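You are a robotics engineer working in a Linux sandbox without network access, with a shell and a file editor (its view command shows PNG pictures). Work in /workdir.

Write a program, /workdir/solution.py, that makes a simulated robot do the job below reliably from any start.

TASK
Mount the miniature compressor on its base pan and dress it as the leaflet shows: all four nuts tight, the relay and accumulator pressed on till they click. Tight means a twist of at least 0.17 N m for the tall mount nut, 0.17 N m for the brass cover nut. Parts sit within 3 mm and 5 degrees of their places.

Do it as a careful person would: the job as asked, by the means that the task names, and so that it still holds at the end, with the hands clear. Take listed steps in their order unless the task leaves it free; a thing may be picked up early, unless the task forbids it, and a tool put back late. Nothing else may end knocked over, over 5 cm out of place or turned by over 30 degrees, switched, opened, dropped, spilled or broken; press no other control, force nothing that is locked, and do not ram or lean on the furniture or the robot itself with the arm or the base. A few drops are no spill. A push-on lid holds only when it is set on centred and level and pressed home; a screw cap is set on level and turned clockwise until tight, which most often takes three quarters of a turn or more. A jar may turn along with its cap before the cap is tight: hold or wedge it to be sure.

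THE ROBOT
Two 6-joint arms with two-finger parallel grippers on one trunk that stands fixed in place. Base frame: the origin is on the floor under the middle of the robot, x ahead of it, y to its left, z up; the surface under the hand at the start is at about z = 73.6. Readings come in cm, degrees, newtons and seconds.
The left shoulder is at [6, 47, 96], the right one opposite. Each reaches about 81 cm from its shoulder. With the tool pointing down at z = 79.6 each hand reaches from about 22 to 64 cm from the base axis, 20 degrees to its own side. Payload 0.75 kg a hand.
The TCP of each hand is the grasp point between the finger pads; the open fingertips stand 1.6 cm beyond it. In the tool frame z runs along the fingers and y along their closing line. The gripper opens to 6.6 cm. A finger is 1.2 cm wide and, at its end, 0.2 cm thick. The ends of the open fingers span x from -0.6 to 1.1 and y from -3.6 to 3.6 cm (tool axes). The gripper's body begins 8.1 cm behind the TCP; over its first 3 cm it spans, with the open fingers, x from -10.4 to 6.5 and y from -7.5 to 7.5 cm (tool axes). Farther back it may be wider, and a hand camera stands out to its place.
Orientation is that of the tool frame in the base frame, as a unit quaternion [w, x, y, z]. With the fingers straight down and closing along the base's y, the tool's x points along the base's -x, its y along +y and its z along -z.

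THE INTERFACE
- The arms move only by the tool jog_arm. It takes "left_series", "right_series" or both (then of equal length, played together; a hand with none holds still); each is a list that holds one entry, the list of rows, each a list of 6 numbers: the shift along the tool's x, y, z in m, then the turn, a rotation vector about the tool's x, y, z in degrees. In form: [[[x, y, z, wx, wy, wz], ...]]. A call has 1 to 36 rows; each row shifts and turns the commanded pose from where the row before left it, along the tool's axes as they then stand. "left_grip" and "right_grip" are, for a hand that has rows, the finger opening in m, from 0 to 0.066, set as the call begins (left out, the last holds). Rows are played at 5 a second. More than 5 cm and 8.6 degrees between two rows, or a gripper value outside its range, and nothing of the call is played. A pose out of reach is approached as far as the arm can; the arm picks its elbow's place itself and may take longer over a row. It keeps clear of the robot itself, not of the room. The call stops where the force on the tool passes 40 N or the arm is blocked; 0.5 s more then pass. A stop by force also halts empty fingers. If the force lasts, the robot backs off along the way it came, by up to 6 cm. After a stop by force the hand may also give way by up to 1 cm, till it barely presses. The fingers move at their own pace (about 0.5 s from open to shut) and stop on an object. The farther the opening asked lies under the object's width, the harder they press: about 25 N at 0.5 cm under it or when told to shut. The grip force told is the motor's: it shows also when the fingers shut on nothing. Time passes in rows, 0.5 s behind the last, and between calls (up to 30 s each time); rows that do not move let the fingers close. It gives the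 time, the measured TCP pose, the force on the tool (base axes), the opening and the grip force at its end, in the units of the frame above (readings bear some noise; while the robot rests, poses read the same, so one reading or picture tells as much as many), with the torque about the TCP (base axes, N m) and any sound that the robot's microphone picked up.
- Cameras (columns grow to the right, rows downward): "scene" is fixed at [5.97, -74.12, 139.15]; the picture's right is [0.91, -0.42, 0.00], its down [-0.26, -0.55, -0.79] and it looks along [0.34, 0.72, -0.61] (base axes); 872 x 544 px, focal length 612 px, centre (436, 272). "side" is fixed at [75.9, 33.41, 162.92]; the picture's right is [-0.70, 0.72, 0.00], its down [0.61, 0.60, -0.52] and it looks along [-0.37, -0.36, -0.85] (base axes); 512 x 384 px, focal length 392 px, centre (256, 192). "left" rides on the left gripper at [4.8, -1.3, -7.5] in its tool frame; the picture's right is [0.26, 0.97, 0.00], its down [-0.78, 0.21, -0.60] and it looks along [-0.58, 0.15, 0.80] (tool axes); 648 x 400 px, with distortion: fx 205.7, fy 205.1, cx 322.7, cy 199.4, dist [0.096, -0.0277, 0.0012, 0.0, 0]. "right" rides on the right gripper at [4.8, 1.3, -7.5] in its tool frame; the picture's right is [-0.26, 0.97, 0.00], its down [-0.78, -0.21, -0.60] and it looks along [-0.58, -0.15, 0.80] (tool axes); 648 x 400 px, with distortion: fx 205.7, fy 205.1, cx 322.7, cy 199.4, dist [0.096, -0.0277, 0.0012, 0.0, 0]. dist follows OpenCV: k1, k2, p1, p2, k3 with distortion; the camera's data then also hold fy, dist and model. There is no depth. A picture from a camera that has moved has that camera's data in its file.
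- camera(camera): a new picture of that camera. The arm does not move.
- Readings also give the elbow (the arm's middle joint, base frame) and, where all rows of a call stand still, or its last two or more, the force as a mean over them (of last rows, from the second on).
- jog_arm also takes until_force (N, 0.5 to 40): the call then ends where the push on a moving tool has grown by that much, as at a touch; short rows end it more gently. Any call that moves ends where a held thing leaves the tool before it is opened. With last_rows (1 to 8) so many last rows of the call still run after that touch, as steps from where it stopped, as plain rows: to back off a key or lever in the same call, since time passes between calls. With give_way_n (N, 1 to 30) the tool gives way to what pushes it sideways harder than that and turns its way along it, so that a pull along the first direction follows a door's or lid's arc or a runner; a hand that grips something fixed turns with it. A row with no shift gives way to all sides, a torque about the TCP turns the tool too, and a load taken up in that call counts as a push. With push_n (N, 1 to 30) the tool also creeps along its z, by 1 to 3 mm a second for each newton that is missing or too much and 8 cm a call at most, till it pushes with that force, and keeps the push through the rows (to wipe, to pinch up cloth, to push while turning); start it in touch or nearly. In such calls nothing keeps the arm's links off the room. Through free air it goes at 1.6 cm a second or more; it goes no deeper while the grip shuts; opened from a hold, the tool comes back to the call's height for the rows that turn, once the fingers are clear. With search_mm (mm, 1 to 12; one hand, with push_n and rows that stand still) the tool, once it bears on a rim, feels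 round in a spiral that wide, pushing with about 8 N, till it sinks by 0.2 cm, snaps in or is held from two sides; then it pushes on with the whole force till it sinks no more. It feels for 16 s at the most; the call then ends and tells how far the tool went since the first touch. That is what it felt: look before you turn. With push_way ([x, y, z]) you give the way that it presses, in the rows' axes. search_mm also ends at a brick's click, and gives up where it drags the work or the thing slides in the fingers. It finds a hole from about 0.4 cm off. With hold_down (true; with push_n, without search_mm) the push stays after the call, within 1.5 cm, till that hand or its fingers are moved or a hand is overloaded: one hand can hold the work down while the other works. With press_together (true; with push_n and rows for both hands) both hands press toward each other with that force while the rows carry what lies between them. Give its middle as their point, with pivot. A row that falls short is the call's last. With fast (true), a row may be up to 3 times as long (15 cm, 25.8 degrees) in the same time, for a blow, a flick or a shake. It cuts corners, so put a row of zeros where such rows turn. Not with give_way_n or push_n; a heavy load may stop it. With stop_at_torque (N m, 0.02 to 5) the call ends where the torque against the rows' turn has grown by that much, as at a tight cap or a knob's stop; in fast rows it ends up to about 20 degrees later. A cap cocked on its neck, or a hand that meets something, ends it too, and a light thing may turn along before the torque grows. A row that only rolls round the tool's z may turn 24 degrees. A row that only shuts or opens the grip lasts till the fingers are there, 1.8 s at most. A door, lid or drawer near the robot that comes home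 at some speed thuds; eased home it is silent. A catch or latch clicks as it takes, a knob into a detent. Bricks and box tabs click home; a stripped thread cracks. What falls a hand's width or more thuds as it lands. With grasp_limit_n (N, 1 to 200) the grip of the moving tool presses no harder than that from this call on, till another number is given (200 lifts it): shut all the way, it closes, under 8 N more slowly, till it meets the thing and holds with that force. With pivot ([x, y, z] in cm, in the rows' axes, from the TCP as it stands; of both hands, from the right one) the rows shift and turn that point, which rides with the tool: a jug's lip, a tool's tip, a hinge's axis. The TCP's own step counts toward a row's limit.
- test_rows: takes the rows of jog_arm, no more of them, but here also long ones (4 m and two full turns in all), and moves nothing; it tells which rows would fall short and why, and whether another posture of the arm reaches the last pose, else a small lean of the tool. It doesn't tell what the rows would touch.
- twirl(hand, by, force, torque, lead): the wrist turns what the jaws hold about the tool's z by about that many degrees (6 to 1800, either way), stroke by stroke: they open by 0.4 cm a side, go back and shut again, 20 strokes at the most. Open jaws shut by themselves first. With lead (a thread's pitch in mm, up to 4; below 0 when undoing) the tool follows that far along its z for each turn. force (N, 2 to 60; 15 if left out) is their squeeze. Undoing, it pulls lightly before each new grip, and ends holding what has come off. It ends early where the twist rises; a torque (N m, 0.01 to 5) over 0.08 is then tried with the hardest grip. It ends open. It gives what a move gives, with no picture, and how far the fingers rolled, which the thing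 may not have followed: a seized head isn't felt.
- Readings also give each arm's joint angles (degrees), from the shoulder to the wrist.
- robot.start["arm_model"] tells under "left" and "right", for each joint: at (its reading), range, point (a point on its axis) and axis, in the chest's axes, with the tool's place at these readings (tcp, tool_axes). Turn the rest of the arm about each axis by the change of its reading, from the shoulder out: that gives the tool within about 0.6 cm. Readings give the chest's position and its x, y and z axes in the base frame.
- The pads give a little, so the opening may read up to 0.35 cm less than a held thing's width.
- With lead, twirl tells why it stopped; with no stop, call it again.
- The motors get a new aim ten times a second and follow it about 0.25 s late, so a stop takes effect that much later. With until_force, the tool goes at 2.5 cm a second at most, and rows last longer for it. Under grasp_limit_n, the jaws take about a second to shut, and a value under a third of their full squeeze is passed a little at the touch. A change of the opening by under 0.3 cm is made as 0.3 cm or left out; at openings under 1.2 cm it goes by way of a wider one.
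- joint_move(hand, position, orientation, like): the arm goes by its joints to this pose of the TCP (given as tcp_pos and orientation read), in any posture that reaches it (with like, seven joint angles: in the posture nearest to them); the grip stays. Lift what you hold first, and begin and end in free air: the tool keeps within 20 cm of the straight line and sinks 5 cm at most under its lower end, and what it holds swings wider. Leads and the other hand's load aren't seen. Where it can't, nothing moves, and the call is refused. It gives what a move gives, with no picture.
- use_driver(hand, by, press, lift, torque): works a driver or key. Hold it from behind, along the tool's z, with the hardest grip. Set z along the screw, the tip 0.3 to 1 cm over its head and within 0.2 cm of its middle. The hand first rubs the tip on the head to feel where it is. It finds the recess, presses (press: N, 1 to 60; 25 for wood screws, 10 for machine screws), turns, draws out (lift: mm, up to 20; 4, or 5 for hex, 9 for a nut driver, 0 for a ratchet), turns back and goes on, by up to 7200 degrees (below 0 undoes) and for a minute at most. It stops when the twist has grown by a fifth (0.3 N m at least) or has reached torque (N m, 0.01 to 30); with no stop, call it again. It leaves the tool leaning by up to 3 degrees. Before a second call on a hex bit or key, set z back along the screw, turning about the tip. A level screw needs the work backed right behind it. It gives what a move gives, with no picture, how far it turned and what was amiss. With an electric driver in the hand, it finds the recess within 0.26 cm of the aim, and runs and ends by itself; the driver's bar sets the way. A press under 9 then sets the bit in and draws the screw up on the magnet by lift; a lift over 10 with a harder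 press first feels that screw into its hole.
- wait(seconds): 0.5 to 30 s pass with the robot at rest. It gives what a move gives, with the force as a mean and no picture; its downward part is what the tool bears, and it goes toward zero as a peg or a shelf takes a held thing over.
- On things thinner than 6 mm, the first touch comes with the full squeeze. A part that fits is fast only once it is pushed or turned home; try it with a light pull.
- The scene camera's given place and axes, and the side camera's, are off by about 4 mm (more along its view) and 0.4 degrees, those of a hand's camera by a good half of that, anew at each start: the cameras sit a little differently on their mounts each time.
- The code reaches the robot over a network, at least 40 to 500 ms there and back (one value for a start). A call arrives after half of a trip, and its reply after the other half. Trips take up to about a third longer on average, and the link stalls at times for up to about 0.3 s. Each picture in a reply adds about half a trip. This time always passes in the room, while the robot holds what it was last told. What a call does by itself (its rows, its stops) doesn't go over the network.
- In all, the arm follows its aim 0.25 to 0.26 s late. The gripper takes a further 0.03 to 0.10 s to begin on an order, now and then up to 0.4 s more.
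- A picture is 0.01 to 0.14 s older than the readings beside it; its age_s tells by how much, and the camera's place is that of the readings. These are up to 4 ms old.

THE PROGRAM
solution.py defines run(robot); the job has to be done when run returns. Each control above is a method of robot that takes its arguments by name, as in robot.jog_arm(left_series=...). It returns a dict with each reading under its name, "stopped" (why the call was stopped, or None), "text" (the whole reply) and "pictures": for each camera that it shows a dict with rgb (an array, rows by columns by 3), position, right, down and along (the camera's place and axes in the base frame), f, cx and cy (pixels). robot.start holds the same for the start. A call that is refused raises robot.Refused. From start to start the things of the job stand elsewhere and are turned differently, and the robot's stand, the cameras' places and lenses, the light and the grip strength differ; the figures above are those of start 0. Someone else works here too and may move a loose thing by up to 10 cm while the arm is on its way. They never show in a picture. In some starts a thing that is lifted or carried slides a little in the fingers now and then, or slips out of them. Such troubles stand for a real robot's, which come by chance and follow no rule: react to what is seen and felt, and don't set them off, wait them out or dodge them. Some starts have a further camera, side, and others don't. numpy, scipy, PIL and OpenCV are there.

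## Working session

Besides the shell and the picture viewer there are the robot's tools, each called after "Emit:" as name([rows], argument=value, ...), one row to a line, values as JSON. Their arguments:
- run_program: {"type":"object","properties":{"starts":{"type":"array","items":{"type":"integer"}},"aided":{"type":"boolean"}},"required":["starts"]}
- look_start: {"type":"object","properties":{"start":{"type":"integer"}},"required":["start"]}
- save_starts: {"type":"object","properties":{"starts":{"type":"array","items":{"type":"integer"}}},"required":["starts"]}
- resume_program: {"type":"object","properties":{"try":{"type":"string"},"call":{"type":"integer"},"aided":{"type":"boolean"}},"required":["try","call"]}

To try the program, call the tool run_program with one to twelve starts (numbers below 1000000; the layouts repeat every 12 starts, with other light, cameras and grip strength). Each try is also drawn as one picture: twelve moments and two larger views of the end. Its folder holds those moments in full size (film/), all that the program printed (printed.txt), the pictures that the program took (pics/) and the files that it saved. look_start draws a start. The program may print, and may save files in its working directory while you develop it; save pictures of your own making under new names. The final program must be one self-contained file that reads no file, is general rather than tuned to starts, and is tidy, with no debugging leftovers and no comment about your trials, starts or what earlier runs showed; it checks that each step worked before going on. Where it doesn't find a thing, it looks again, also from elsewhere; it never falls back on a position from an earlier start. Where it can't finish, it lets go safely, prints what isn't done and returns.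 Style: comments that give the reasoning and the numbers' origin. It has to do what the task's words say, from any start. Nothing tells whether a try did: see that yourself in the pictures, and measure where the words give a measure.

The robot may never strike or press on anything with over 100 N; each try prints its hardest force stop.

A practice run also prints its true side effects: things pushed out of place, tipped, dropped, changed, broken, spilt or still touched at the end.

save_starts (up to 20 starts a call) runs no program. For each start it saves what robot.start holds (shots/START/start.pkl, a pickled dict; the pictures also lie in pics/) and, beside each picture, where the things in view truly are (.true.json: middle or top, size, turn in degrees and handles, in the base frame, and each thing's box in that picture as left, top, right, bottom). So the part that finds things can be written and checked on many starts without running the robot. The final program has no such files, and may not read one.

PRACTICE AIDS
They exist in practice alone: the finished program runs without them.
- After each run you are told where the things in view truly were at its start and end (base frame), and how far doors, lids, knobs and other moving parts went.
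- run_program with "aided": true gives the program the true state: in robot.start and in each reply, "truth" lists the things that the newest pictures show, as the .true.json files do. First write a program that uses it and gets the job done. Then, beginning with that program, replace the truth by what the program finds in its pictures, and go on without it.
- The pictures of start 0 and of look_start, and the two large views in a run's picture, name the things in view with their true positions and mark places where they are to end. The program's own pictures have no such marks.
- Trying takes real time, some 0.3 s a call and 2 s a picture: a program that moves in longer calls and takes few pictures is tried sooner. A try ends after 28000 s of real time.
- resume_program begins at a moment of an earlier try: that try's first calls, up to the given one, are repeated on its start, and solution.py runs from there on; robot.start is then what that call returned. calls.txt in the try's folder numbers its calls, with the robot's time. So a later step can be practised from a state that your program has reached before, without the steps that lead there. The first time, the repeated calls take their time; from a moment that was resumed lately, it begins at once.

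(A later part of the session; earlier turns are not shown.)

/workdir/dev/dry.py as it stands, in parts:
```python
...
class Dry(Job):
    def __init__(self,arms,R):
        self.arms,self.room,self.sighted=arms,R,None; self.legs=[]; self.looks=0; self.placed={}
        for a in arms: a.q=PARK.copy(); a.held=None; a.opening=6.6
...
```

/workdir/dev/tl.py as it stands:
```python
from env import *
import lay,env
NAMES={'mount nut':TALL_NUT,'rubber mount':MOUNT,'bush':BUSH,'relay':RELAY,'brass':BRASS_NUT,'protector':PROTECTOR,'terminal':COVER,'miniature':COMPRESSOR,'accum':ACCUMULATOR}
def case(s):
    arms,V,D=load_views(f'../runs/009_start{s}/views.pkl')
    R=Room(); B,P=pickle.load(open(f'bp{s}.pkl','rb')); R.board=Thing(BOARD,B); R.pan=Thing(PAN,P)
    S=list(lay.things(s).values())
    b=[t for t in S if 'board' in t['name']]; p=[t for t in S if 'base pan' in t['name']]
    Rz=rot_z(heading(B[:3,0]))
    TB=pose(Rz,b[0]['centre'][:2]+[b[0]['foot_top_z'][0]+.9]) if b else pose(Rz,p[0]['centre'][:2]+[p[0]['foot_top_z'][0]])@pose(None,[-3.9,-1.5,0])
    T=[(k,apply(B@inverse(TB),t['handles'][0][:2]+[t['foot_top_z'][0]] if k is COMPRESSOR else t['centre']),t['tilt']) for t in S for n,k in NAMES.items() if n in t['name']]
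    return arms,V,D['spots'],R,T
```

```bash
cd /workdir; cat src/70_hands.py
```

```text
# ---------------------------------------------------------------------------------------------
# Going about the room, looking at things, taking them and setting them down.
# ---------------------------------------------------------------------------------------------

# Joint angles that hold a hand high and to its own side, out of the other's way.
PARK = np.array([-10.0, -15.0, 100.0, 0.0, 95.0, 0.0])
# Joint angles from which a hand's camera overlooks the table from 20 cm or more above it. Every
# joint varies among them, so that the calibration can tell the joints' errors apart.
OUTLOOKS = np.array([[25, -10, 105, 0, 80, 20], [15, -5, 115, 22, 48, 65], [45, 19, 71, -15, 100, 124],
                     [45, 16, 88, 20, 52, 75], [55, 28, 52, -8, 108, 45], [58, 27, 74, -32, 88, 15],
                     [26, 18, 79, 18, 95, -55], [52, 14, 80, -15, 62, -75], [55, 10, 104, -45, 66, -105],
                     [35, -15, 122, 5, 40, -145]], float)
# The least support of a fit that is believed. A wrong pose seldom gets more from near.
BELIEVED = 0.33


def joint_line(a, b):
    """Rows from one posture to another, at about 15 cm a second."""
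    count = math.ceil(np.abs((b - a) / [3.0, 3.0, 4.0, 5.0, 5.0, 7.0]).max())
    return [a + share * (b - a) for share in eased(count)]


class Hands:
    def __init__(self, robot):
        self.robot, self.room = robot, Room()
        self.arms = [Arm(robot, hand) for hand in HANDS]
        self.stock_taken = True    # false once something has fallen or may have been pushed

    def other(self, arm):
        return self.arms[arm is self.arms[0]]

    def nearer_arm(self, place):
        return min(self.arms, key=lambda arm: norm(place - arm.chain.shoulder))

    # Going about

    def way_to(self, arm, goal):
        """Joint readings along the lowest arch to the goal that keeps clear of everything. Low,
        because a part may slip from the fingers. Its ends may be close to things; the clearance
        has to grow with the distance from them."""
        space = Space(self.room, [arm.held])
        load = [solid.at(arm.hold) for solid in arm.held.shape.solids] if arm.held else []
        ends = [arm.tool, arm.tool_at(goal)]
        gaps = [space.clearance(end, arm.opening, load) for end in ends]

        def clear(q):
            T = arm.tool_at(q)
            needs = [0.7 * gap - 0.1 + 0.2 * norm((T - end)[:2, 3]) + 0.01 * norm(rotvec(inverse(end) @ T))
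                     for end, gap in zip(ends, gaps)]
            return space.clearance(T, arm.opening, load) > min(1.5 + arm.weight / 10, *needs)

        def line(a, b):
            return joint_line(a, b) if np.abs(b - a).max() > 0.3 else []

        for lift in (0, 2, 4, 7, 10, 14, 19, 25):
            height = lift + min(end[2, 3] for end in ends)
            up, down = np.clip([arm.joints_for(shifted(end, UP * max(0.0, height - end[2, 3])), strict=False) for end in ends],
                               np.maximum(JOINT_LOW, [-180] * 4 + [15, -180]) - 3, JOINT_HIGH + 3)
            way = line(up, down) + line(down, goal)
            if all(map(clear, way)):
                return line(arm.q, up) + way or [goal]
        raise Trouble("no free way for the %s hand" % arm.hand)

    def go(self, arm, way, **options):
        arm.follow(way, **options)
        if arm.stopped:
            arm.lift(4)
            self.stock_taken = False
            raise Trouble("the %s hand was stopped on its way" % arm.hand)

    def park(self, arm):
        if np.abs(arm.q - PARK).max() > 5:
            self.go(arm, self.way_to(arm, PARK))

    def travel(self, arm, T):
        self.park(self.other(arm))
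        self.go(arm, self.way_to(arm, np.clip(arm.joints_for(T, strict=False), JOINT_LOW - 4, JOINT_HIGH + 3)))

    # Looking

    def survey(self):
        """Pictures of the whole table, from one hand after the other. Both begin and end parked."""
        views = []
        for arm in self.arms:
            for outlook in OUTLOOKS:
                self.go(arm, joint_line(arm.q, outlook) + [outlook] * 2, opening=FULLY_OPEN)
                views.append(arm.look())
            self.go(arm, joint_line(arm.q, PARK))
        return views

    def explore(self):
        """Calibrate the arms and find everything."""
        for arm in self.arms:
            arm.restate(PARK)
        room, views = Room(), self.survey()
        features = [Features(view) for view in views]
        for gate in (8, 1, 0.4):
            spots = calibrate(self.arms, features, gate)
        room.board = find_board(views, spots)
        room.pan = find_pan(room, views)
        room.clutter = find_clutter(room, spots)
        find_parts(room, views)
        self.room = room

    def take_stock(self):
        """Look over the table again, and find anew whatever is no longer in its place. Returns the views."""
        room = self.room
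        for arm in self.arms:
            self.park(arm)
        views = self.survey()
        fit = self.refit(room.pan, views, [1, 1, 0.05, 0.1, 0.1, 3], 1.5)
        room.move(room.pan, (fit if fit.support > BELIEVED else find_pan(room, views)).T)
        for part in room.loose():
            if Fit(part.shape, part.T, nearest_sights(room, part.kind, part.at, views, part)).refine(LOOSE).support < BELIEVED:
                room.parts.remove(part)
        find_parts(room, views)
        self.stock_taken = True
        return views

    def viewpoints(self, arm, centre, distance, subject):
        """(strain, tool pose, line of sight) for poses from which this hand's camera sees centre."""
        space, options = Space(self.room), []
        screens = [solid.at(thing.T) for thing in self.room.things([subject]) for solid in thing.shape.solids]
        outward = rot_z(heading(centre - arm.chain.shoulder))
        for lean, roll, off_axis in itertools.product((0, 25, 50), range(-135, 136, 45), (5, 30)):
            R = outward @ rot_y(180 - lean) @ rot_z(roll)
            sight = R @ rot_y(-off_axis)[:, 2]
            eye = centre - distance * sight
            tool = pose(R, eye - R @ arm.mount[:3, 3])
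            cost = strain(arm, tool)
            if (cost < math.inf and sight[2] < -0.45 and space.clearance(tool, FULLY_OPEN) > 1.5
                    and not (subject and hidden((centre - subject.kind.radius * sight)[None], eye, screens, 0.0)[0])):
                options.append((cost, tool, sight))
        return options

    def look_round(self, centre, subject=None, count=3, distance=15.0, arm=None):
        """Pictures of a place from sides as different as the hand can reach."""
        arm = arm or self.nearer_arm(centre)
        for farther in (0, 4, 9, 16):
            options = self.viewpoints(arm, centre, distance + farther, subject)
            if len(options) >= count + 2:
                break
        chosen = max(itertools.combinations(options[::1 + len(options) // 22], min(count, len(options))),
                     key=lambda group: min((norm(a[2] - b[2]) for a, b in itertools.combinations(group, 2)), default=0)
                     - 0.05 * sum(option[0] for option in group))
        tools, views = [option[1] for option in chosen], []
        while tools:
            tools.sort(key=lambda tool: -np.abs(arm.joints_for(tool) - arm.q).sum())
            self.travel(arm, tools.pop())
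            if arm.opening < FULLY_OPEN - 0.3:
                arm.set_opening(FULLY_OPEN)
            views.append(arm.look())
        return views

    def refit(self, thing, views, spread, reach=0.45, axes=np.eye(3)):
        """A thing's fit near where it is thought to be. Other edges may mimic its own, so a fit
        farther off has to be clearly the better one."""
        sights = self.room.sights(views, thing)
        fit = Fit(thing.shape, thing.T, sights).refine(spread, 0.15, axes)
        moved = Fit(thing.shape, thing.T, sights).search(np.minimum(reach, 2 * np.array(spread[:3])), 0.15, axes)
        distance = norm(moved.T[:3, 3] - thing.at)
        if distance and moved.refine(spread, max(0.15, reach / 4), axes).support > fit.support + 0.07 * distance / reach:
            fit = moved
        log("  refit", thing.kind.name if thing.kind else "pan", (fit.T[:3, 3] - thing.at) @ axes, rotvec(fit.T[:3, :3] @ thing.T[:3, :3].T) @ axes, fit.support, fit.count, snap(fit))
        return fit

    def inspect(self, part):
        """Look at a loose part from near, to know just how it rests. Returns whether it is there."""
        kind, place = part.kind, apply(part.T, part.kind.middle)
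        views = self.look_round(place, part, 4, min(21, 11.5 + 1.5 * kind.span))
        sights = self.room.sights(views, part)
        if kind is COMPRESSOR:
            fit = fit_compressor(Fit(CORE, part.T, sights).search((0.9, 0.9, 0), 0.3).refine(LOOSE))
        else:
            fit = max(fit_part(self.room, kind, place, 0.9, sights), Fit(part.shape, part.T, sights).refine(LOOSE),
                      key=lambda fit: fit.gain)
        log("INSPECT", kind.name, fit.T[:3, 3], fit.T[:3, 3] - part.at, angle(fit.T[:3, 2], UP), fit.support, fit.gain, snap(fit), keep(self, part, views), truth(self, kind, fit.T[:3, 3]))
        # Chrome mirrors the board and shows few of its edges, so they are counted rather than their share.
        if fit.gain < 11:
            return False
        # What stands nearly flat stands quite flat.
        flat = self.room.board.axis * np.sign(fit.T[2, 2])
        part.T = pose(swing(fit.T[:3, 2], flat) @ fit.T[:3, :3], fit.T[:3, 3]) if angle(fit.T[:3, 2], flat) < 7 else fit.T
        return True

    def locate(self, kind, part=None):
        """A loose part of a kind, seen from near: the given one, unless it is gone."""
        views, refuted = None, []
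        for _ in range(8):
            part = part or min(self.room.loose(kind), key=lambda part: norm(part.at - self.room.pan.at), default=None)
            if part and self.inspect(part):
                return part
            if part:
                self.room.parts.remove(part)
            if not views:
                views = self.take_stock()
            elif part:
                refuted.append(part.at)
                find_parts(self.room, views, refuted)
            else:
                break
            part = None
        raise Trouble("no loose %s was found" % kind.name)

    def has_lost(self, arm):
        arm.pause(6)
        return arm.opening < 0.5

    def check_grip(self, arm):
        # The pads give by 1 to 2 mm.
        if abs(arm.opening + 0.15 - arm.held.kind.width(arm.hold)) > 0.45:
            raise Trouble("the %s is not in the fingers" % arm.held.kind.name)

    def check_hold(self, arm):
        """See how the part sits in the fingers, since it may slide at any time. Returns the view."""
        self.check_grip(arm)
        part, view = arm.held, arm.look()
        part.T = view.tool @ arm.hold
        fit = self.refit(part, [view], [0.3, 0.05, 0.3, 2, 8, 2], 0.6, view.tool[:3, :3])
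        if fit.support < BELIEVED:
            raise Trouble("the %s does not sit in the fingers as it should" % part.kind.name)
        # One picture misjudges the part's distance by up to 2 mm and its tilt by up to 5 degrees.
        # So while nothing has slid, these are kept as the part was taken.
        sight, shift = unit(part.at - view.eye), fit.T[:3, 3] - part.at
        slid = norm(np.cross(shift, sight)) > 0.15 or angle(fit.T[:3, 2], part.axis) > 6
        if not slid:
            arm.depth_error = shift @ sight
        part.T = pose((fit if slid or part.kind is COMPRESSOR else part).T[:3, :3], fit.T[:3, 3] - arm.depth_error * sight)
        arm.hold = inverse(view.tool) @ part.T
        log("  hold", slid, part.at, angle(part.axis, UP), truth(self, part.kind, part.at))
        return view

    # Taking and setting down

    def close_in(self, arm, tool, standoff):
        """Bring the open fingers round a thing, correcting once half way in."""
        arm.glide(backed_off(tool, 0.55 * standoff), 0.8)
        if arm.settle(backed_off(tool, 0.55 * standoff), within=0.2, within_height=0.4):
            arm.glide(shifted(tool, 0.1 * UP), 0.5)
            if arm.settle(tool, within=0.1, within_height=0.15):
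                log("  take miss", arm.miss(tool))
                return
        arm.glide(backed_off(tool, standoff), 0.8)
        self.room.barred.append(tool)
        raise Trouble("the %s hand does not get to its grip" % arm.hand)

    def plan_slide(self, arm, part, nearer):
        """(way, the loose parts on it) by which to slide the compressor so much nearer to an arm. Its
        lane is then kept free."""
        room, options = self.room, []
        outline = apply(part.T, part.shape.skin)
        inward = nearer * unit((arm.chain.shoulder - part.at) * [1, 1, 0])

        def meets(lane, points):
            before, passing = (spatial.cKDTree(own[:, :2]).query(points[:, :2])[0].min() for own in (outline, lane))
            return passing < min(1.1, before - 0.1)

        for aslant in range(-40, 41, 10):
            way = rot_z(aslant) @ inward / math.cos(math.radians(aslant))
            lane = np.vstack([outline + share * way for share in np.linspace(0, 1, 12)])
            met = [thing for thing in room.things([part, room.board]) if meets(lane, apply(thing.T, thing.shape.skin))]
            on_board = not nearer or (np.abs(apply(inverse(room.board.T), part.at + way)[:2]) < BOARD_HALF - BODY_RADIUS).all()
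            if on_board and not meets(lane, room.holder) and all(thing in room.loose() for thing in met):
                crowding = -min(0, room.leeway(outline + way, room.workplace).min() + 1.5)
                options.append((norm(way) + 10 * len(met) + 20 * crowding, way, met, lane))
        if not options:
            raise Trouble("the compressor stands too far out to be lifted")
        _, way, met, room.lane = min(options, key=lambda option: option[0])
        return way, met

    def take(self, arm, part, stance, hold):
        kind, tool = part.kind, stance.best_tool(arm, hold)[1]
        grip = inverse(part.T) @ tool
        arm.set_opening(opening_for(kind, hold))
        self.travel(arm, backed_off(tool, kind.standoff))
        fit = self.refit(part, [arm.look()], [0.3, 0.3, 0.03, 0.3, 0.3, 2])
        if fit.support < BELIEVED or norm(fit.T[:3, 3] - part.at) > 0.8:
            raise Trouble("the %s is not where it was" % kind.name)
        slide = self.plan_slide(arm, part, arm.overreach(tool))[0] if kind is COMPRESSOR else np.zeros(3)
        part.T = fit.T
        self.close_in(arm, part.T @ grip, kind.standoff)
        arm.hold, arm.depth_error = inverse(arm.tool) @ part.T, 0.0
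        arm.hold[1, 3] = 0.0
        arm.squeeze(8 if kind.rubber else FULL_GRIP)
        if norm(slide) > 0.5:
            arm.glide(shifted(arm.tool, slide + UP), 0.4, shifted(arm.tool, UP), free=False)
            log("  slid", slide, arm.miss(tool), arm.overreach(arm.tool), arm.force)
        arm.held = part
        arm.lift(2.0)
        self.check_hold(arm)

    def let_go(self, arm, slack=1.4):
        """Open the fingers and draw them back."""
        part, tool = arm.held, arm.tool
        part.T, arm.held = tool @ arm.hold, None
        arm.rest()
        arm.set_opening(min(FULLY_OPEN, arm.opening + 0.15 + slack))
        arm.glide(backed_off(tool, part.kind.standoff), 0.6)

    def set_down(self, arm, stance):
        tool = stance.best_tool(arm, arm.hold, 10)[1]
        if tool is None:
            raise Trouble("the %s has turned in the fingers" % arm.held.kind.name)
        self.travel(arm, shifted(tool, 2.0 * UP))
        arm.glide(shifted(tool, 0.7 * UP), 0.5)
        height = arm.lower(tool, PAD, 0.05 if arm.held.kind.rubber else -0.3)
        log("  set down", height)
        self.let_go(arm)

    def free_spots(self, part, passing):
        """Places with room round them, on the board or on the table by its left end: some that both
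        hands reach, and some near each. A part that is only passing may also stand in the pan, or where
        the pan or the compressor are to go."""
        room, span = self.room, part.kind.span
        own = np.array(slab(np.arange(-12, 12.1, 1.5), np.arange(-33, 48.1, 1.5), [0]))
        on_board = (np.abs(own[:, :2]) < BOARD_HALF - min(span, 4) - 1).all(1)
        spots = apply(room.board.T, own)
        spots[:, 2] = room.ground(spots)
        points = [room.clutter, room.holder] + [apply(thing.T, thing.shape.skin) for thing in room.things([part, room.board])]
        if not passing and room.loose(COMPRESSOR) not in ([], [part]):
            points.append(room.lane)
        free = spatial.cKDTree(np.vstack(points)[:, :2]).query(spots[:, :2])[0] - span
        if not passing:
            free = np.minimum(free, room.leeway(spots, room.workplace) + 1.2 - span)
        usable = (free > 1.5) & (on_board | (own[:, 1] > BOARD_HALF[1] + span + 3))
        reaches = np.array([np.linalg.norm((spots - arm.chain.shoulder)[:, :2], axis=1) for arm in self.arms])
        chosen = []
        for reach in (reaches.max(0), *reaches):
            # The arms are handiest from 40 to 54 cm before their shoulders.
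            worth = np.where(usable, np.minimum(free, 5.0) + 1.5 * on_board - 0.5 * np.maximum(0, np.abs(reach - 47) - 7), -np.inf)
            for _ in range(3):
                for spot in chosen:
                    worth[np.linalg.norm(spots - spot, axis=1) < 4] = -np.inf
                if worth.max() > -np.inf:
                    chosen.append(spots[worth.argmax()])
        return chosen

    def stops(self, part, lying, passing):
        """Stances in which a part can be set down on its way. The accumulator cannot stand."""
        kind, space = part.kind, Space(self.room, [part])
        if lying:
            rests = [pose(rot_z(yaw) @ rot_y(90), kind.radius * UP) for yaw in range(0, 360, 45) if kind.radius < 2]
        else:
            rests = [pose(rot_z(yaw), -kind.foot) for yaw in range(0, 360, 30 if kind is COMPRESSOR else 360) if kind is not ACCUMULATOR]
        # The part never lands quite as planned, so more reach is asked than taking it needs.
        return [Stance(kind, pose(self.room.board.T[:3, :3], spot) @ rest, space, self.arms, 3.5, 53)
                for spot in self.free_spots(part, passing) for rest in rests]

    def next_leg(self, part, goals=None):
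        """(start, arm, hold, end) of the next move toward one of the goals; without goals, toward any
        spot where it can stay. None if there is none. A part is laid on its side, where it may roll,
        only if nothing else will do."""
        start = Stance(part.kind, part.T, Space(self.room, [part]), self.arms)
        stops, lasting = [], []
        for lying, passing in itertools.product((False, True), repeat=2):
            more = self.stops(part, lying, passing)
            stops, lasting = stops + more, lasting + more * (not passing)
            leg = cheapest_route(start, goals or lasting, stops)
            if leg:
                log("LEG", part.kind.name, part.at, leg[0].hand, leg[1][:3, 2], "goal" if leg[2] in (goals or ()) else "stop", leg[2].T[:3, 3], leg[2].T[:3, 2], "cpu", time.process_time())
                return (start, *leg)
        return None

    def open_leg(self, part, goals=None):
        """The next leg. If another part stands in its way, that is moved instead, and None returned."""
        leg = self.next_leg(part, goals)
        if not leg:
            return self.make_room(part)
        start, arm, hold, _ = leg
        tool = start.best_tool(arm, hold)[1]
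        if part.kind is COMPRESSOR:
            for other in self.plan_slide(arm, part, arm.overreach(tool))[1]:
                return self.put_aside(self.locate(other.kind, other))
        return leg

    def put_aside(self, part):
        leg = self.open_leg(part)
        if leg:
            start, arm, hold, stop = leg
            self.take(arm, part, start, hold)
            self.set_down(arm, stop)

    def make_room(self, part):
        """Move away the nearest neighbour of a part that the fingers cannot get at."""
        for other in sorted(self.room.loose(), key=lambda other: norm(other.at - part.at) - other.kind.span):
            if other is not part and norm(other.at - part.at) < other.kind.span + part.kind.span + 5 and self.next_leg(other):
                return self.put_aside(self.locate(other.kind, other))
        raise Trouble("the fingers cannot get at the %s" % part.kind.name)

    def empty_hand(self, arm):
        """After trouble: put down what the hand still holds."""
        part = arm.held
        if part and self.has_lost(arm):
            self.room.parts.remove(part)
            arm.held, self.stock_taken = None, False
            arm.lift(part.kind.standoff)
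        elif part:
            def cost(stop):
                own, tool = stop.best_tool(arm, arm.hold, 10)
                return own if tool is None else own + arm.weight * max(0.0, arm.overreach(arm.tool) - arm.overreach(tool))

            for lying, passing in itertools.product((False, True), repeat=2):
                stop = min(self.stops(part, lying, passing), key=cost, default=None)
                if stop and cost(stop) < math.inf:
                    return self.set_down(arm, stop)
            # It cannot rest as it is held, so it is let go just above the board and found again.
            spot = min(self.free_spots(part, False), key=lambda spot: abs(norm(spot - arm.chain.shoulder) - 52))
            tool = pose(rot_z(heading(spot - arm.chain.shoulder)) @ rot_y(180), spot + 2 * UP)
            self.travel(arm, shifted(tool, (part.kind.span + 3) * UP))
            arm.lower(tool, PAD, -0.4)
            self.let_go(arm)
```

```bash
cd /workdir; cat src/60_room.py src/65_finding.py
```

```text
# ---------------------------------------------------------------------------------------------
# What is known of the room, and where a hand has space in it.
# ---------------------------------------------------------------------------------------------

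# The front of the beam on which the arms stand, as test_rows shows it, with 1 cm to spare.
BEAM = np.array(slab([18.7], np.arange(-54, 54.1, 1.2), (75, 78, 81, 84.5)) + slab([16], np.arange(-54, 54.1, 2), [84.5]))


class Room:
    def __init__(self):
        self.board, self.pan, self.parts = None, None, []
        self.clutter = np.zeros((0, 3))    # points on the leaflet and on whatever else stands around
        self.workplace = None              # the pose at which the pan is to be worked on
        self.lane = np.zeros((0, 3))       # points over which the compressor is to be slid
        self.barred = []                   # tool poses on the way to which a hand has met something

    @property
    def holder(self):
        """Points round the post that is fixed to the board."""
        return apply(self.board.T, ring(1.3, 0, 8, HOLDER))

    def things(self, without=()):
        return [thing for thing in (self.board, self.pan, *self.parts) if thing and thing not in without]

    def loose(self, kind=None):
        return [part for part in self.parts if not part.parent and kind in (None, part.kind)]

    def move(self, thing, T):
        """Note a thing's new pose, and with it that of all that is mounted on it."""
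        for part in self.parts:
            if part.parent is thing:
                self.move(part, T @ inverse(thing.T) @ part.T)
        thing.T = T

    def leeway(self, points, workplace, margin=3.0):
        """How far points lie outside the pan's way to a workplace, with 1 cm to spare for its
        swerving and a margin round the workplace, where the unit would be in the gripper's way."""
        gaps = []
        for share in np.linspace(0, 1, 9):
            own = apply(inverse(between(self.pan.T, workplace, share)), points)[..., :2]
            gaps.append(np.linalg.norm(np.maximum(np.abs(own) - PAN_HALF, 0), axis=-1) - (margin if share == 1 else 1))
        return np.min(gaps, axis=0)

    def ground(self, points):
        """The height under these points of the pan's floor, the board or the table."""
        own = apply(inverse(self.board.T), points)
        above = -BOARD_THICKNESS * (np.abs(own[..., :2]) > BOARD_HALF).any(-1)
        in_pan = (np.abs(apply(inverse(self.pan.T), points)[..., :2]) < PAN_HALF).all(-1)
        return np.asarray(points)[..., 2] - own[..., 2] + np.where(in_pan, PAN_FLOOR, above)

    def taken(self, point, margin):
        """Whether a known thing fills the place."""
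        return (np.linalg.norm((self.clutter - point)[:, :2], axis=1).min(initial=9) < 1.2
                or any((solid.faces @ [*apply(inverse(thing.T), point), 1]).max() < margin
                       for thing in self.things() for solid in thing.shape.solids))

    def sights(self, views, thing, centre=None, radius=None):
        centre = thing.at if centre is None else centre
        radius = radius or np.linalg.norm(thing.shape.skin, axis=1).max()
        return [Sight(view, centre, radius, self.things([thing])) for view in views]


class Space:
    """The free space for a hand, as the room stands now."""

    def __init__(self, room, without=()):
        self.room = room
        self.points = np.vstack([BEAM, room.clutter] + [apply(thing.T, thing.shape.skin) for thing in room.things(without)])

    def clearance(self, T, opening, load=()):
        """The least distance from everything of the hand and of further solids in the tool frame."""
        solids, own = [*gripper(opening), *load], apply(inverse(T), self.points)
        corners = apply(T, np.vstack([solid.corners for solid in solids]))
        firsts = np.cumsum([0] + [len(solid.corners) for solid in solids])
        heights = corners[:, 2] - self.room.ground(corners)
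        # Plain things such as cloth give no spots, so beyond the board the hand's body keeps 4 cm higher.
        body = slice(firsts[2], firsts[6])
        heights[body] -= 4 * (np.abs(apply(inverse(self.room.board.T), corners[body])[:, :2]) > BOARD_HALF + 3).any(1)
        gaps = np.minimum(distances(solids, own[(np.abs(own - [-2, 0, -6]) < [16, 13, 20]).all(1)]),
                          np.minimum.reduceat(heights, firsts[:-1]))
        gaps[2:6] -= 0.3    # the body is known less well than the fingers
        return gaps.min()


def strain(arm, T):
    """How awkward a tool pose is for an arm: 0 well inside the joints' ranges, infinite out of
    reach. A nearly straight wrist is avoided too, since the forearm spins there."""
    q = arm.joints_for(T)
    if q is None or q[4] < 18:
        return math.inf
    slack = np.minimum(q - np.maximum(JOINT_LOW, [-180] * 4 + [18, -180]), JOINT_HIGH - q)
    return float((np.clip(1 - slack / 20, 0, 1) ** 2).sum()) + 0.3 * (q[5] / 170) ** 2 + (q[3] / 120) ** 2


def opening_for(kind, hold, slack=1.4):
    return min(FULLY_OPEN, kind.width(hold) + slack)


def backed_off(tool, distance):
    """The tool drawn back along its fingers and a little upward."""
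    return shifted(tool, distance * unit(UP - 2 * tool[:3, 2]))


class Stance:
    """A pose of a part, with the best tool pose and its cost for each arm and each hold. The
    tool must also reach the pose that is rise cm higher, and have room to back off."""

    def __init__(self, kind, T, space, arms, rise=2.0, most_lean=56, slack=1.4, extra_cost=lambda arm, tool: 0):
        if len(kind.spins) > 1 and abs(T[2, 2]) < 0.99:
            level = unit(np.cross(UP, T[:3, 2]))
            T = pose(np.column_stack([np.cross(level, T[:3, 2]), level, T[:3, 2]]), T[:3, 3])
        self.kind, self.T, self.space, self.arms = kind, T, space, arms
        self.rise, self.most_lean, self.slack, self.extra_cost = rise, most_lean, slack, extra_cost

    def best_tool(self, arm, hold, leniency=0.0):
        """(cost, tool pose) for one way of holding the part. A part that is already in the hand
        is never held quite as planned, so the tool may then lean by leniency degrees more."""
        if len(self.kind.spins) > 1 and abs(hold[1, 2]) < 0.7:
            hold = hold @ pose(rot_z(heading(hold[1]) - 90))
        options = []
        for tool in self.T @ np.array(self.kind.spins) @ inverse(hold):
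            lean = math.degrees(math.acos(max(-1.0, min(1.0, -tool[2, 2]))))
            # The fingers close nearly level, or one of them would meet the ground first.
            if lean <= self.most_lean + leniency and abs(tool[2, 1]) < 0.45:
                cost = strain(arm, tool)
                if cost < math.inf:
                    cost = max(cost, strain(arm, shifted(tool, self.rise * UP))) + self.extra_cost(arm, tool)
                    cost += 0.6 * arm.overreach(tool) if self.kind is COMPRESSOR else 0
                    cost += 5 * sum(norm((tool - T)[:3, 3]) < 2 and norm(rotvec(inverse(T) @ tool)) < 15 for T in self.space.room.barred)
                    options.append((cost + (lean / 50) ** 2 + 2 * abs(tool[2, 1]), tool))
        best, opening = (math.inf, None), opening_for(self.kind, hold, self.slack)
        for cost, tool in sorted(options, key=lambda option: option[0]):
            if cost >= best[0]:
                break
            gap = self.space.clearance(tool, opening, gripper(min(opening, self.kind.width(hold)))[:2])
            cost += 8 * max(0.0, 0.4 - gap) if gap > (-0.2 if leniency else 0.05) else math.inf
            if cost < best[0] and self.space.clearance(backed_off(tool, 0.6 * self.kind.standoff), opening) > min(gap, 0) - 0.1:
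                best = cost, tool
        return best

    def costs(self):
        return np.array([[self.best_tool(arm, hold)[0] for hold in self.kind.holds] for arm in self.arms])


def cheapest_route(start, goals, stops):
    """The first leg (arm, hold, stance) of the cheapest way from start to one of the goals,
    setting the part down and taking it anew at any of the stops. None if there is none."""
    def leg(a, b):
        costs = a.costs + b.costs
        arm, hold = np.unravel_index(costs.argmin(), costs.shape)
        return 1.5 + costs.min(), (a.arms[arm], a.kind.holds[hold], b)

    to_go = dict.fromkeys(goals, 0.0)
    for _ in range(3):
        for stop in stops:
            if stop not in goals:
                to_go[stop] = min(leg(stop, other)[0] + rest for other, rest in to_go.items())
    cost, first = min(((leg(start, other)[0] + rest, leg(start, other)[1]) for other, rest in to_go.items()),
                      key=lambda option: option[0], default=(math.inf, None))
    return first if cost < math.inf else None


# ---------------------------------------------------------------------------------------------
# Finding the kit in calibrated views.
# ---------------------------------------------------------------------------------------------

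def plane_grid(T, half_x, half_y, step):
    """Points in the xy plane of T, as an array with x along its rows and y along its columns."""
    x, y = np.meshgrid(np.arange(-half_x, half_x + step / 2, step), np.arange(-half_y, half_y + step / 2, step))
    return apply(T, np.dstack([x, y, 0 * x]))


def seen_colours(view, points):
    """The colours that a view has at a grid of points; NaN where it does not show them."""
    uv = view.project(points).astype(np.float32)
    shown = cv2.remap(view.free_mask(), uv, None, cv2.INTER_NEAREST)
    return np.where(shown[..., None], view.colours(uv), np.float32("nan"))


def middle_layer(layers):
    """The median over the layers that are not NaN."""
    layers = np.sort(layers, axis=0)
    return np.take_along_axis(layers, (~np.isnan(layers)).sum(0, keepdims=True) // 2, axis=0)[0]


def find_rectangle(views, T, half_area, half, yaws):
    """The pose, in the xy plane of T, of a rectangle that stands out in the same way on all its
    sides. The median of all views laid on that plane is a picture from straight above."""
    step = 0.4
    points = plane_grid(T, *half_area, step)
    picture = np.log(middle_layer([seen_colours(view, points) for view in views]) + 10)
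    picture -= 0.7 * picture.mean(2, keepdims=True)    # shadows change brightness more than hue
    size, sides = picture.shape[1::-1], np.round(np.divide(half, step)).astype(int)
    found = []
    for yaw in yaws:
        turn = cv2.getRotationMatrix2D((size[0] / 2, size[1] / 2), yaw, 1)
        turned = cv2.warpAffine(picture, turn, size, borderValue=[math.nan] * 3)
        steps = []
        for axis, along in ((1, 0), (0, 1)):
            slope = cv2.GaussianBlur(np.nan_to_num(np.gradient(turned, axis=axis)), (0, 0), 1)
            slope /= np.linalg.norm(slope, axis=2, keepdims=True) + 0.03
            slope = ndimage.uniform_filter1d(slope, 2 * sides[axis], axis=along, mode="constant")
            steps += [side * np.roll(slope, side * sides[along], axis) for side in (-1, 1)]
        agreeing = (np.array(steps) * unit(sum(steps))).sum(3)
        score = agreeing.mean(0) + agreeing.min(0)
        row, column = np.unravel_index(score.argmax(), score.shape)
        middle = cv2.invertAffineTransform(turn) @ [column, row, 1] * step - half_area
        found.append((score.max(), T @ pose(rot_z(yaw), [*middle, 0])))
    return max(found, key=lambda option: option[0])[1]


def find_board(views, spots):
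    """The kit board. Most spots at table height lie on the kit, about 1.3 cm above the board."""
    heights = spots[(spots[:, 2] > 55) & (spots[:, 2] < 90), 2]
    height = heights[(np.abs(heights - heights[:, None]) < 1.5).sum(0).argmax()] - 1.3
    T = find_rectangle(views, pose(None, [52, 0, height]), (44, 66), BOARD_HALF, np.arange(-36, 37, 1.5))
    sights = [Sight(view, None, None, []) for view in views]
    fits = [Fit(BOARD, shifted(T, rise * UP), sights).search((1.2, 1.2, 0), 0.3).refine([1, 1, 1, 0.3, 0.3, 2], 0.5)
            .refine([1, 1, 1, 0.3, 0.3, 2], 0.25) for rise in (-1.2, -0.3, 0.6)]
    fit = max(fits, key=lambda fit: fit.support)
    log("board", height, fit.T[:3, 3], heading(fit.T[:3, 0]), fit.T[:3, 2] * 57, *[f.support for f in fits])
    if fit.support < 0.4:
        raise Trouble("the kit board was not found")
    return Thing(BOARD, fit.T)


def find_pan(room, views):
    """The base pan, by the nearly square patch of bright floor that its coil leaves free."""
    T = find_rectangle(views, room.board.T @ pose(None, PAN_RIM * UP), (28, 40), (9.2, 10), range(-90, 90, 3))
    sights = [Sight(view, None, None, []) for view in views]
    fits = [Fit(PAN, T @ pose(rot_z(yaw)) @ pose(None, [0, 1.5, -PAN_RIM]), sights).search((1.2, 1.2, 0), 0.3)
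            .refine(SLIDING, 0.4).refine(SLIDING, 0.2) for yaw in (0, 90, 180, 270)]
    fit = max(fits, key=lambda fit: fit.support)
    log("pan", apply(inverse(room.board.T), fit.T[:3, 3]), heading(fit.T[:3, 0]), *[f.support for f in fits])
    if fit.support < 0.4:
        raise Trouble("the base pan was not found")
    return Thing(PAN, fit.T)


def find_blobs(room, views):
    """(place, tint) of whatever differs from its surroundings on all sides, on and round the
    board, the clearest first. A tint is brightness, redness and blueness against the board's."""
    step, layers = 0.3, []
    points = plane_grid(room.board.T, *(BOARD_HALF + 15), step)[:, 30:]    # the table ends 5 cm before the board
    bare = np.abs(room.ground(points) - points[..., 2]) < 0.1
    points[..., 2] = ndimage.gaussian_filter(room.ground(points), 3) + 1.1
    for view in views:
        layer = np.log(seen_colours(view, points) + 8)
        sample = layer[bare & ~np.isnan(layer[..., 0])]
        if len(sample) > 1500:
            layers.append(layer - np.percentile(sample, 60, axis=0).astype(np.float32))
    red, green, blue = cv2.split(cv2.GaussianBlur(np.nan_to_num(middle_layer(layers)), (0, 0), 0.7))
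    tints = np.dstack([(red + green + blue) / 3, red - green, blue - green])
    middles = cv2.medianBlur(tints, 5)
    found = []
    for radii in (range(3, 8), range(6, 14)):
        contrast = np.min([np.max([np.linalg.norm((np.roll(tints, np.round(r * way[:2]).astype(int), (0, 1)) - middles)
                                                  * np.float32([1, 2.5, 2.5]), axis=2) for r in radii], axis=0)
                           for way in ring(1, 0, 12)], axis=0)
        contrast = cv2.GaussianBlur(contrast, (0, 0), radii[0] / 2)
        peaks = np.argwhere((contrast == ndimage.maximum_filter(contrast, 7)) & (contrast > 0.04))
        found += [(contrast[i, j], points[i, j], middles[i, j]) for i, j in peaks]
    blobs = []
    for _, place, tint in sorted(found, key=lambda blob: -blob[0]):
        if all(norm(place - other) > 1.2 for other, _ in blobs):
            blobs.append((place, tint))
    return blobs


# For each kind: how many the kit has, its usual tint, and how far the tint strays with the light.
KIT = {COMPRESSOR: (1, (-1.3, 0.03, 0.04), (1.1, 0.35, 0.2)),
       BUSH: (3, (-0.7, 0.71, -0.09), (0.6, 0.3, 0.2)),
       RELAY: (1, (-0.5, -0.35, 0.57), (0.6, 0.3, 0.25)),
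       BRASS_NUT: (1, (-0.35, 0.08, -0.5), (0.8, 0.2, 0.4)),
       ACCUMULATOR: (1, (-1.2, -0.05, 0.11), (0.8, 0.12, 0.12)),
       MOUNT: (3, (-1.3, -0.04, 0.11), (0.8, 0.12, 0.12)),
       TALL_NUT: (3, (-0.4, -0.05, 0.03), (0.8, 0.1, 0.16)),
       COVER: (1, (-0.6, -0.05, 0.09), (0.9, 0.1, 0.14)),
       PROTECTOR: (1, (-0.1, -0.01, 0.0), (0.6, 0.08, 0.12))}


def rests(room, kind, place, reach, yaw_step):
    """The ways in which a part may rest near a place: on an end, on its side, or tipped over the
    board's edge."""
    board, poses, flips = room.board.T, [], (0,) if kind.rubber else (0, 180)
    around = room.ground(place + ring(reach + 0.3, 0))
    for level in [around.mean()] if np.ptp(around) < 0.4 else [around.min(), around.max()]:
        under = pose(board[:3, :3], [*place[:2], level])
        poses += [under @ pose(rot_x(flip), -kind.foot) for flip in flips]
        poses += [under @ pose(rot_z(yaw) @ rot_y(90), kind.radius * UP) for yaw in range(0, 360, yaw_step)]
    own = apply(inverse(board), place)
    for axis in np.flatnonzero(np.abs(np.abs(own[:2]) - BOARD_HALF - kind.radius / 2) < kind.radius / 2 + reach):
        tilt = math.asin(BOARD_THICKNESS / (1.45 * kind.radius))
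        R = board[:3, :3] @ rot(np.cross(UP, np.eye(3)[axis]) * math.copysign(math.degrees(tilt), own[axis]))
        rise = kind.radius * math.sin(tilt) - kind.foot[2] * math.cos(tilt) - BOARD_THICKNESS - own[2]
        poses += [pose(R @ rot_x(flip), place + rise * UP) for flip in flips]
    return poses


def fit_part(room, kind, place, reach, sights):
    """The best fit of a part, however it rests, within reach of a place."""
    def refined(fits):
        fits = sorted(fits, key=lambda fit: -fit.gain)[:4]
        return max((fit.refine(LOOSE, 0.2) for fit in fits), key=lambda fit: fit.gain)

    best = refined(Fit(kind.shape, T, sights).search((reach, reach, 0), max(0.18, reach / 6))
                   for T in rests(room, kind, place, reach, 24))
    if not kind.rubber:
        best = refined(Fit(kind.shape, best.T @ pose(rot_x(flip)), sights).search((0.1, 0.1, 0.6), 0.1, best.T[:3, :3])
                       for flip in (0, 180))
    return best.refine(LOOSE, 0.15)


def fit_compressor(core):
    """How the compressor is turned: the feet tell it but for thirds of a turn, the socket which."""
    fit = max((Fit(COMPRESSOR.shape, core.T @ pose(rot_z(yaw)), core.sights[:5]).search((0, 0, 0), 0.4)
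               for yaw in range(0, 360, 5)), key=lambda fit: fit.gain)
    return max((Fit(COMPRESSOR.shape, fit.T @ pose(rot_z(yaw)), core.sights).refine([0.3, 0.3, 0.3, 2, 2, 4], 0.3)
                for yaw in (0, 120, 240)), key=lambda fit: fit.gain)


def nearest_sights(room, kind, place, views, part=None):
    """The nearest views that would show a part at a place."""
    sights = room.sights(sorted(views, key=lambda view: norm(view.eye - place))[:13], part, place, 2 * kind.radius + 2)
    return [sight for sight in sights if sight.shows(place + ring(kind.radius, 0.5, 6)).sum() >= 4][:6]


def recognise(room, kind, place, views):
    """The best fit of a kind of part near a blob. A quick search comes first and rules most
    blobs out."""
    sights = nearest_sights(room, kind, place, views)
    reach, shape = 1.3 * kind.radius, CORE if kind is COMPRESSOR else kind.shape
    poses = [T for T in rests(room, kind, place, reach, 72) if T[2, 2] > (0.8 if kind.radius > 2 else -0.5)]
    fit = max((Fit(shape, T, sights[:3]).search((reach, reach, 0), max(0.28, reach / 8)) for T in poses),
              key=lambda fit: fit.gain)
    fit = Fit(shape, fit.T, sights).refine(LOOSE, 0.35)
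    if fit.support < 0.22:
        return fit
    return fit_compressor(fit) if kind is COMPRESSOR else fit_part(room, kind, fit.T[:3, 3], 0.7, sights)


def find_parts(room, views, refuted=()):
    """Add to the room the parts of the kit that it lacks. A clear fit is taken at once, a faint
    one only if no blob gives a better one and a closer look has not yet refuted it."""
    blobs = find_blobs(room, views)
    for kind, (count, usual, stray) in KIT.items():
        faint = []

        def lacking():
            return count - sum(part.kind is kind for part in room.parts)

        def add(fit):
            if lacking() and not room.taken(apply(fit.T, kind.middle), 0.4):
                room.parts.append(Thing(kind.shape, fit.T, kind))
                log("found", kind.name, apply(inverse(room.board.T), fit.T[:3, 3]), angle(fit.T[:3, 2], UP), fit.gain, fit.support, len(fit.sights), "tried", len(faint), max([0.0] + [f.support for f in faint if norm(f.T[:3, 3] - fit.T[:3, 3]) > 2]))

        for place, tint in blobs:
            if lacking() and (np.abs(tint - usual) < stray).all() and not room.taken(place, 0.2):
                fit = recognise(room, kind, place, views)
                if fit.support > 0.5 and fit.gain > 20 and len(fit.sights) >= 4:
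                    add(fit)
                elif len(fit.sights) >= 2:
                    faint.append(fit)
        for fit in sorted(faint, key=lambda fit: -fit.gain):
            if fit.support > (0.15 if refuted else 0.25) and all(norm(fit.T[:3, 3] - place) > 1.5 for place in refuted):
                add(fit)


def find_clutter(room, spots):
    """Points on what stands round the board: clusters of spots, and the whole sheet of the
    leaflet, taken as the plane that holds the most spots behind the board."""
    own = apply(inverse(room.board.T), spots)
    own = own[(own[:, 2] > 0.5) & (np.abs(own) < [70, 80, 45]).all(1) & (np.abs(own[:, :2]) > BOARD_HALF + [5, 8]).any(1)
              & (own[:, 0] > -BOARD_HALF[0])]
    points = [own[spatial.cKDTree(own).query(own, 3)[0][:, 2] < 3]]
    behind, sheet = own[(own[:, 0] > BOARD_HALF[0]) & (np.abs(own[:, 1]) < BOARD_HALF[1])], []
    for a, b, c in np.random.default_rng(0).choice(behind, (200, 3)) if len(behind) else []:
        normal = unit(np.cross(b - a, c - a))
        near = behind[np.abs((behind - a) @ normal) < 0.5]
        if abs(normal[0]) > 0.5 and len(near) > len(sheet):
            sheet = near
    if len(sheet) >= 12:
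        normal = np.linalg.svd(sheet - sheet.mean(0), full_matrices=False)[2][2]
        level = unit(np.cross(UP, normal))
        frame = pose(np.column_stack([level, np.cross(normal, level), normal]), sheet.mean(0))
        low, high = np.percentile(apply(inverse(frame), sheet), [1, 99], axis=0)
        # The print ends up to 4 cm short of the sheet's edges.
        points.append(plane_grid(frame @ pose(None, (low + high) / 2), *((high - low)[:2] / 2 + 4), 1.5).reshape(-1, 3))
        log("leaflet", len(sheet), len(behind), len(points[0]), normal, points[1].min(0), points[1].max(0))
    return apply(room.board.T, np.vstack(points))
```

```bash
cd /workdir; sed -i 's/self.placed={}$/self.placed={}; self.unmoved=[]/' dev/dry.py; cd dev; (python3 dry.py 1 2 > /tmp/d1.txt 2>&1 &) ; python3 dry.py 5 11; sleep 20; cat /tmp/d1.txt
```

```text
L5 cpu 40 legs 33 looks 140 cov:l50>50 bra:r0>0L pro:r1>1 [DRAW 3.0 r [-9. -1.  2.] lean20 0.9 asl14-> [-8.  -2.8] 1] mou:l20>20 mou:r20>20! mou:l10>20! mou:l9>30 mou:r10>10! SLIDE[-6. -2.]0.0 com:r30(5)>30OVER2.4! bus:l1>1 [DRAW 3.9 r [-9. -3.  2.] lean30 0.8 asl177-> [1.1 2.6] -2] cov:l1>1 nut:l1>1 nut:l1>1 rel:l1>1 [DRAW 3.0 l [-5.  5.  4.] lean20 1.0 asl4-> [-8.6 14.9] -18] bus:l1>1! bus:l10>10! bus:l14>20! nut:l1>1! nut:l1>1! nut:l1>1! acc:r42(4)>50! pro:r1>1 pro:l30>30 pro:l1>1! rel:l1>1! cov:l1>1! bra:r0>0L bra:l50(4)>40 bra:l1>1!
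L11 cpu 39 legs 13 looks 68 bra:r10>10 pro:l30>30 [DRAW 5.4 r [-5. -8.  4.] lean40 0.7 asl4-> [-4.4 -4.3] -22] acc:r18>18L acc:l33(3)>30L [DRAW 2.9 r [-9.  1.  2.] lean10 0.7 asl8-> [-7.4 -4.8] -14] mou:l40>40 mou:r30>30! mou:l9>20! mou:l23>40(4) mou:r10>10! cov:r8>20 TROUBLE the fingers cannot get at the brass nut <module>/mount/fetch/open_leg/put_aside/open_leg/make_room
L1 cpu 38 legs 36 looks 148 acc:l24>20L bra:r1>1 [DRAW 3.9 r [-9. -1.  2.] lean30 0.9 asl8-> [-8.1 -3.5] 3] mou:l30>30 mou:r20>20! mou:l19>20! mou:l19>20 mou:r20>20! SLIDE[-7. -6.]0.1 com:r29(5)>30OVER3.1! [DRAW 4.1 r [-9. -3.  2.] lean30 0.8 asl178-> [1.2 2.5] 0] nut:l1>1 bus:l1>1 rel:l2>1L [DRAW 3.3 l [-5.  5.  4.] lean20 0.9 asl13-> [-8.3 17.5] -24] bus:l1>1! bus:l9>10! bus:l19>20! nut:l1>1! nut:l9>9 nut:l1>1! nut:l1>1! acc:l0>1L acc:l41>50! pro:r9>10 pro:l20>20! rel:l1>30L rel:r10>9L rel:r49>40 rel:l30>30 rel:l1>1! cov:r9>10 cov:l30>30! bra:r10>10 bra:l30>30 bra:l1>1!
L2 cpu 25 legs 27 looks 120 bra:r0>0 [DRAW 1.2 r [-9. -3.  2.] lean0 0.9 asl9-> [-7.9 -4.3] -2] mou:r32>10! mou:l10>10 mou:r20>20! mou:l10>10 mou:r20>20! cov:r30>30 SLIDE[-4. -1.]0.0 com:r20(3)>20OVER0.0! bus:r30>30 bus:r0>0! bus:l30>30! bus:l0>0 bus:r20>20! nut:l10>10 nut:r20>20 nut:r0>0! nut:l20>20 nut:r20>20 nut:r0>0! nut:l20>20 nut:r20>20 nut:r0>0! acc:r42(3)>50! pro:r0>0! TROUBLE the fingers cannot get at the relay <module>/mount/fetch/open_leg/make_room
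```

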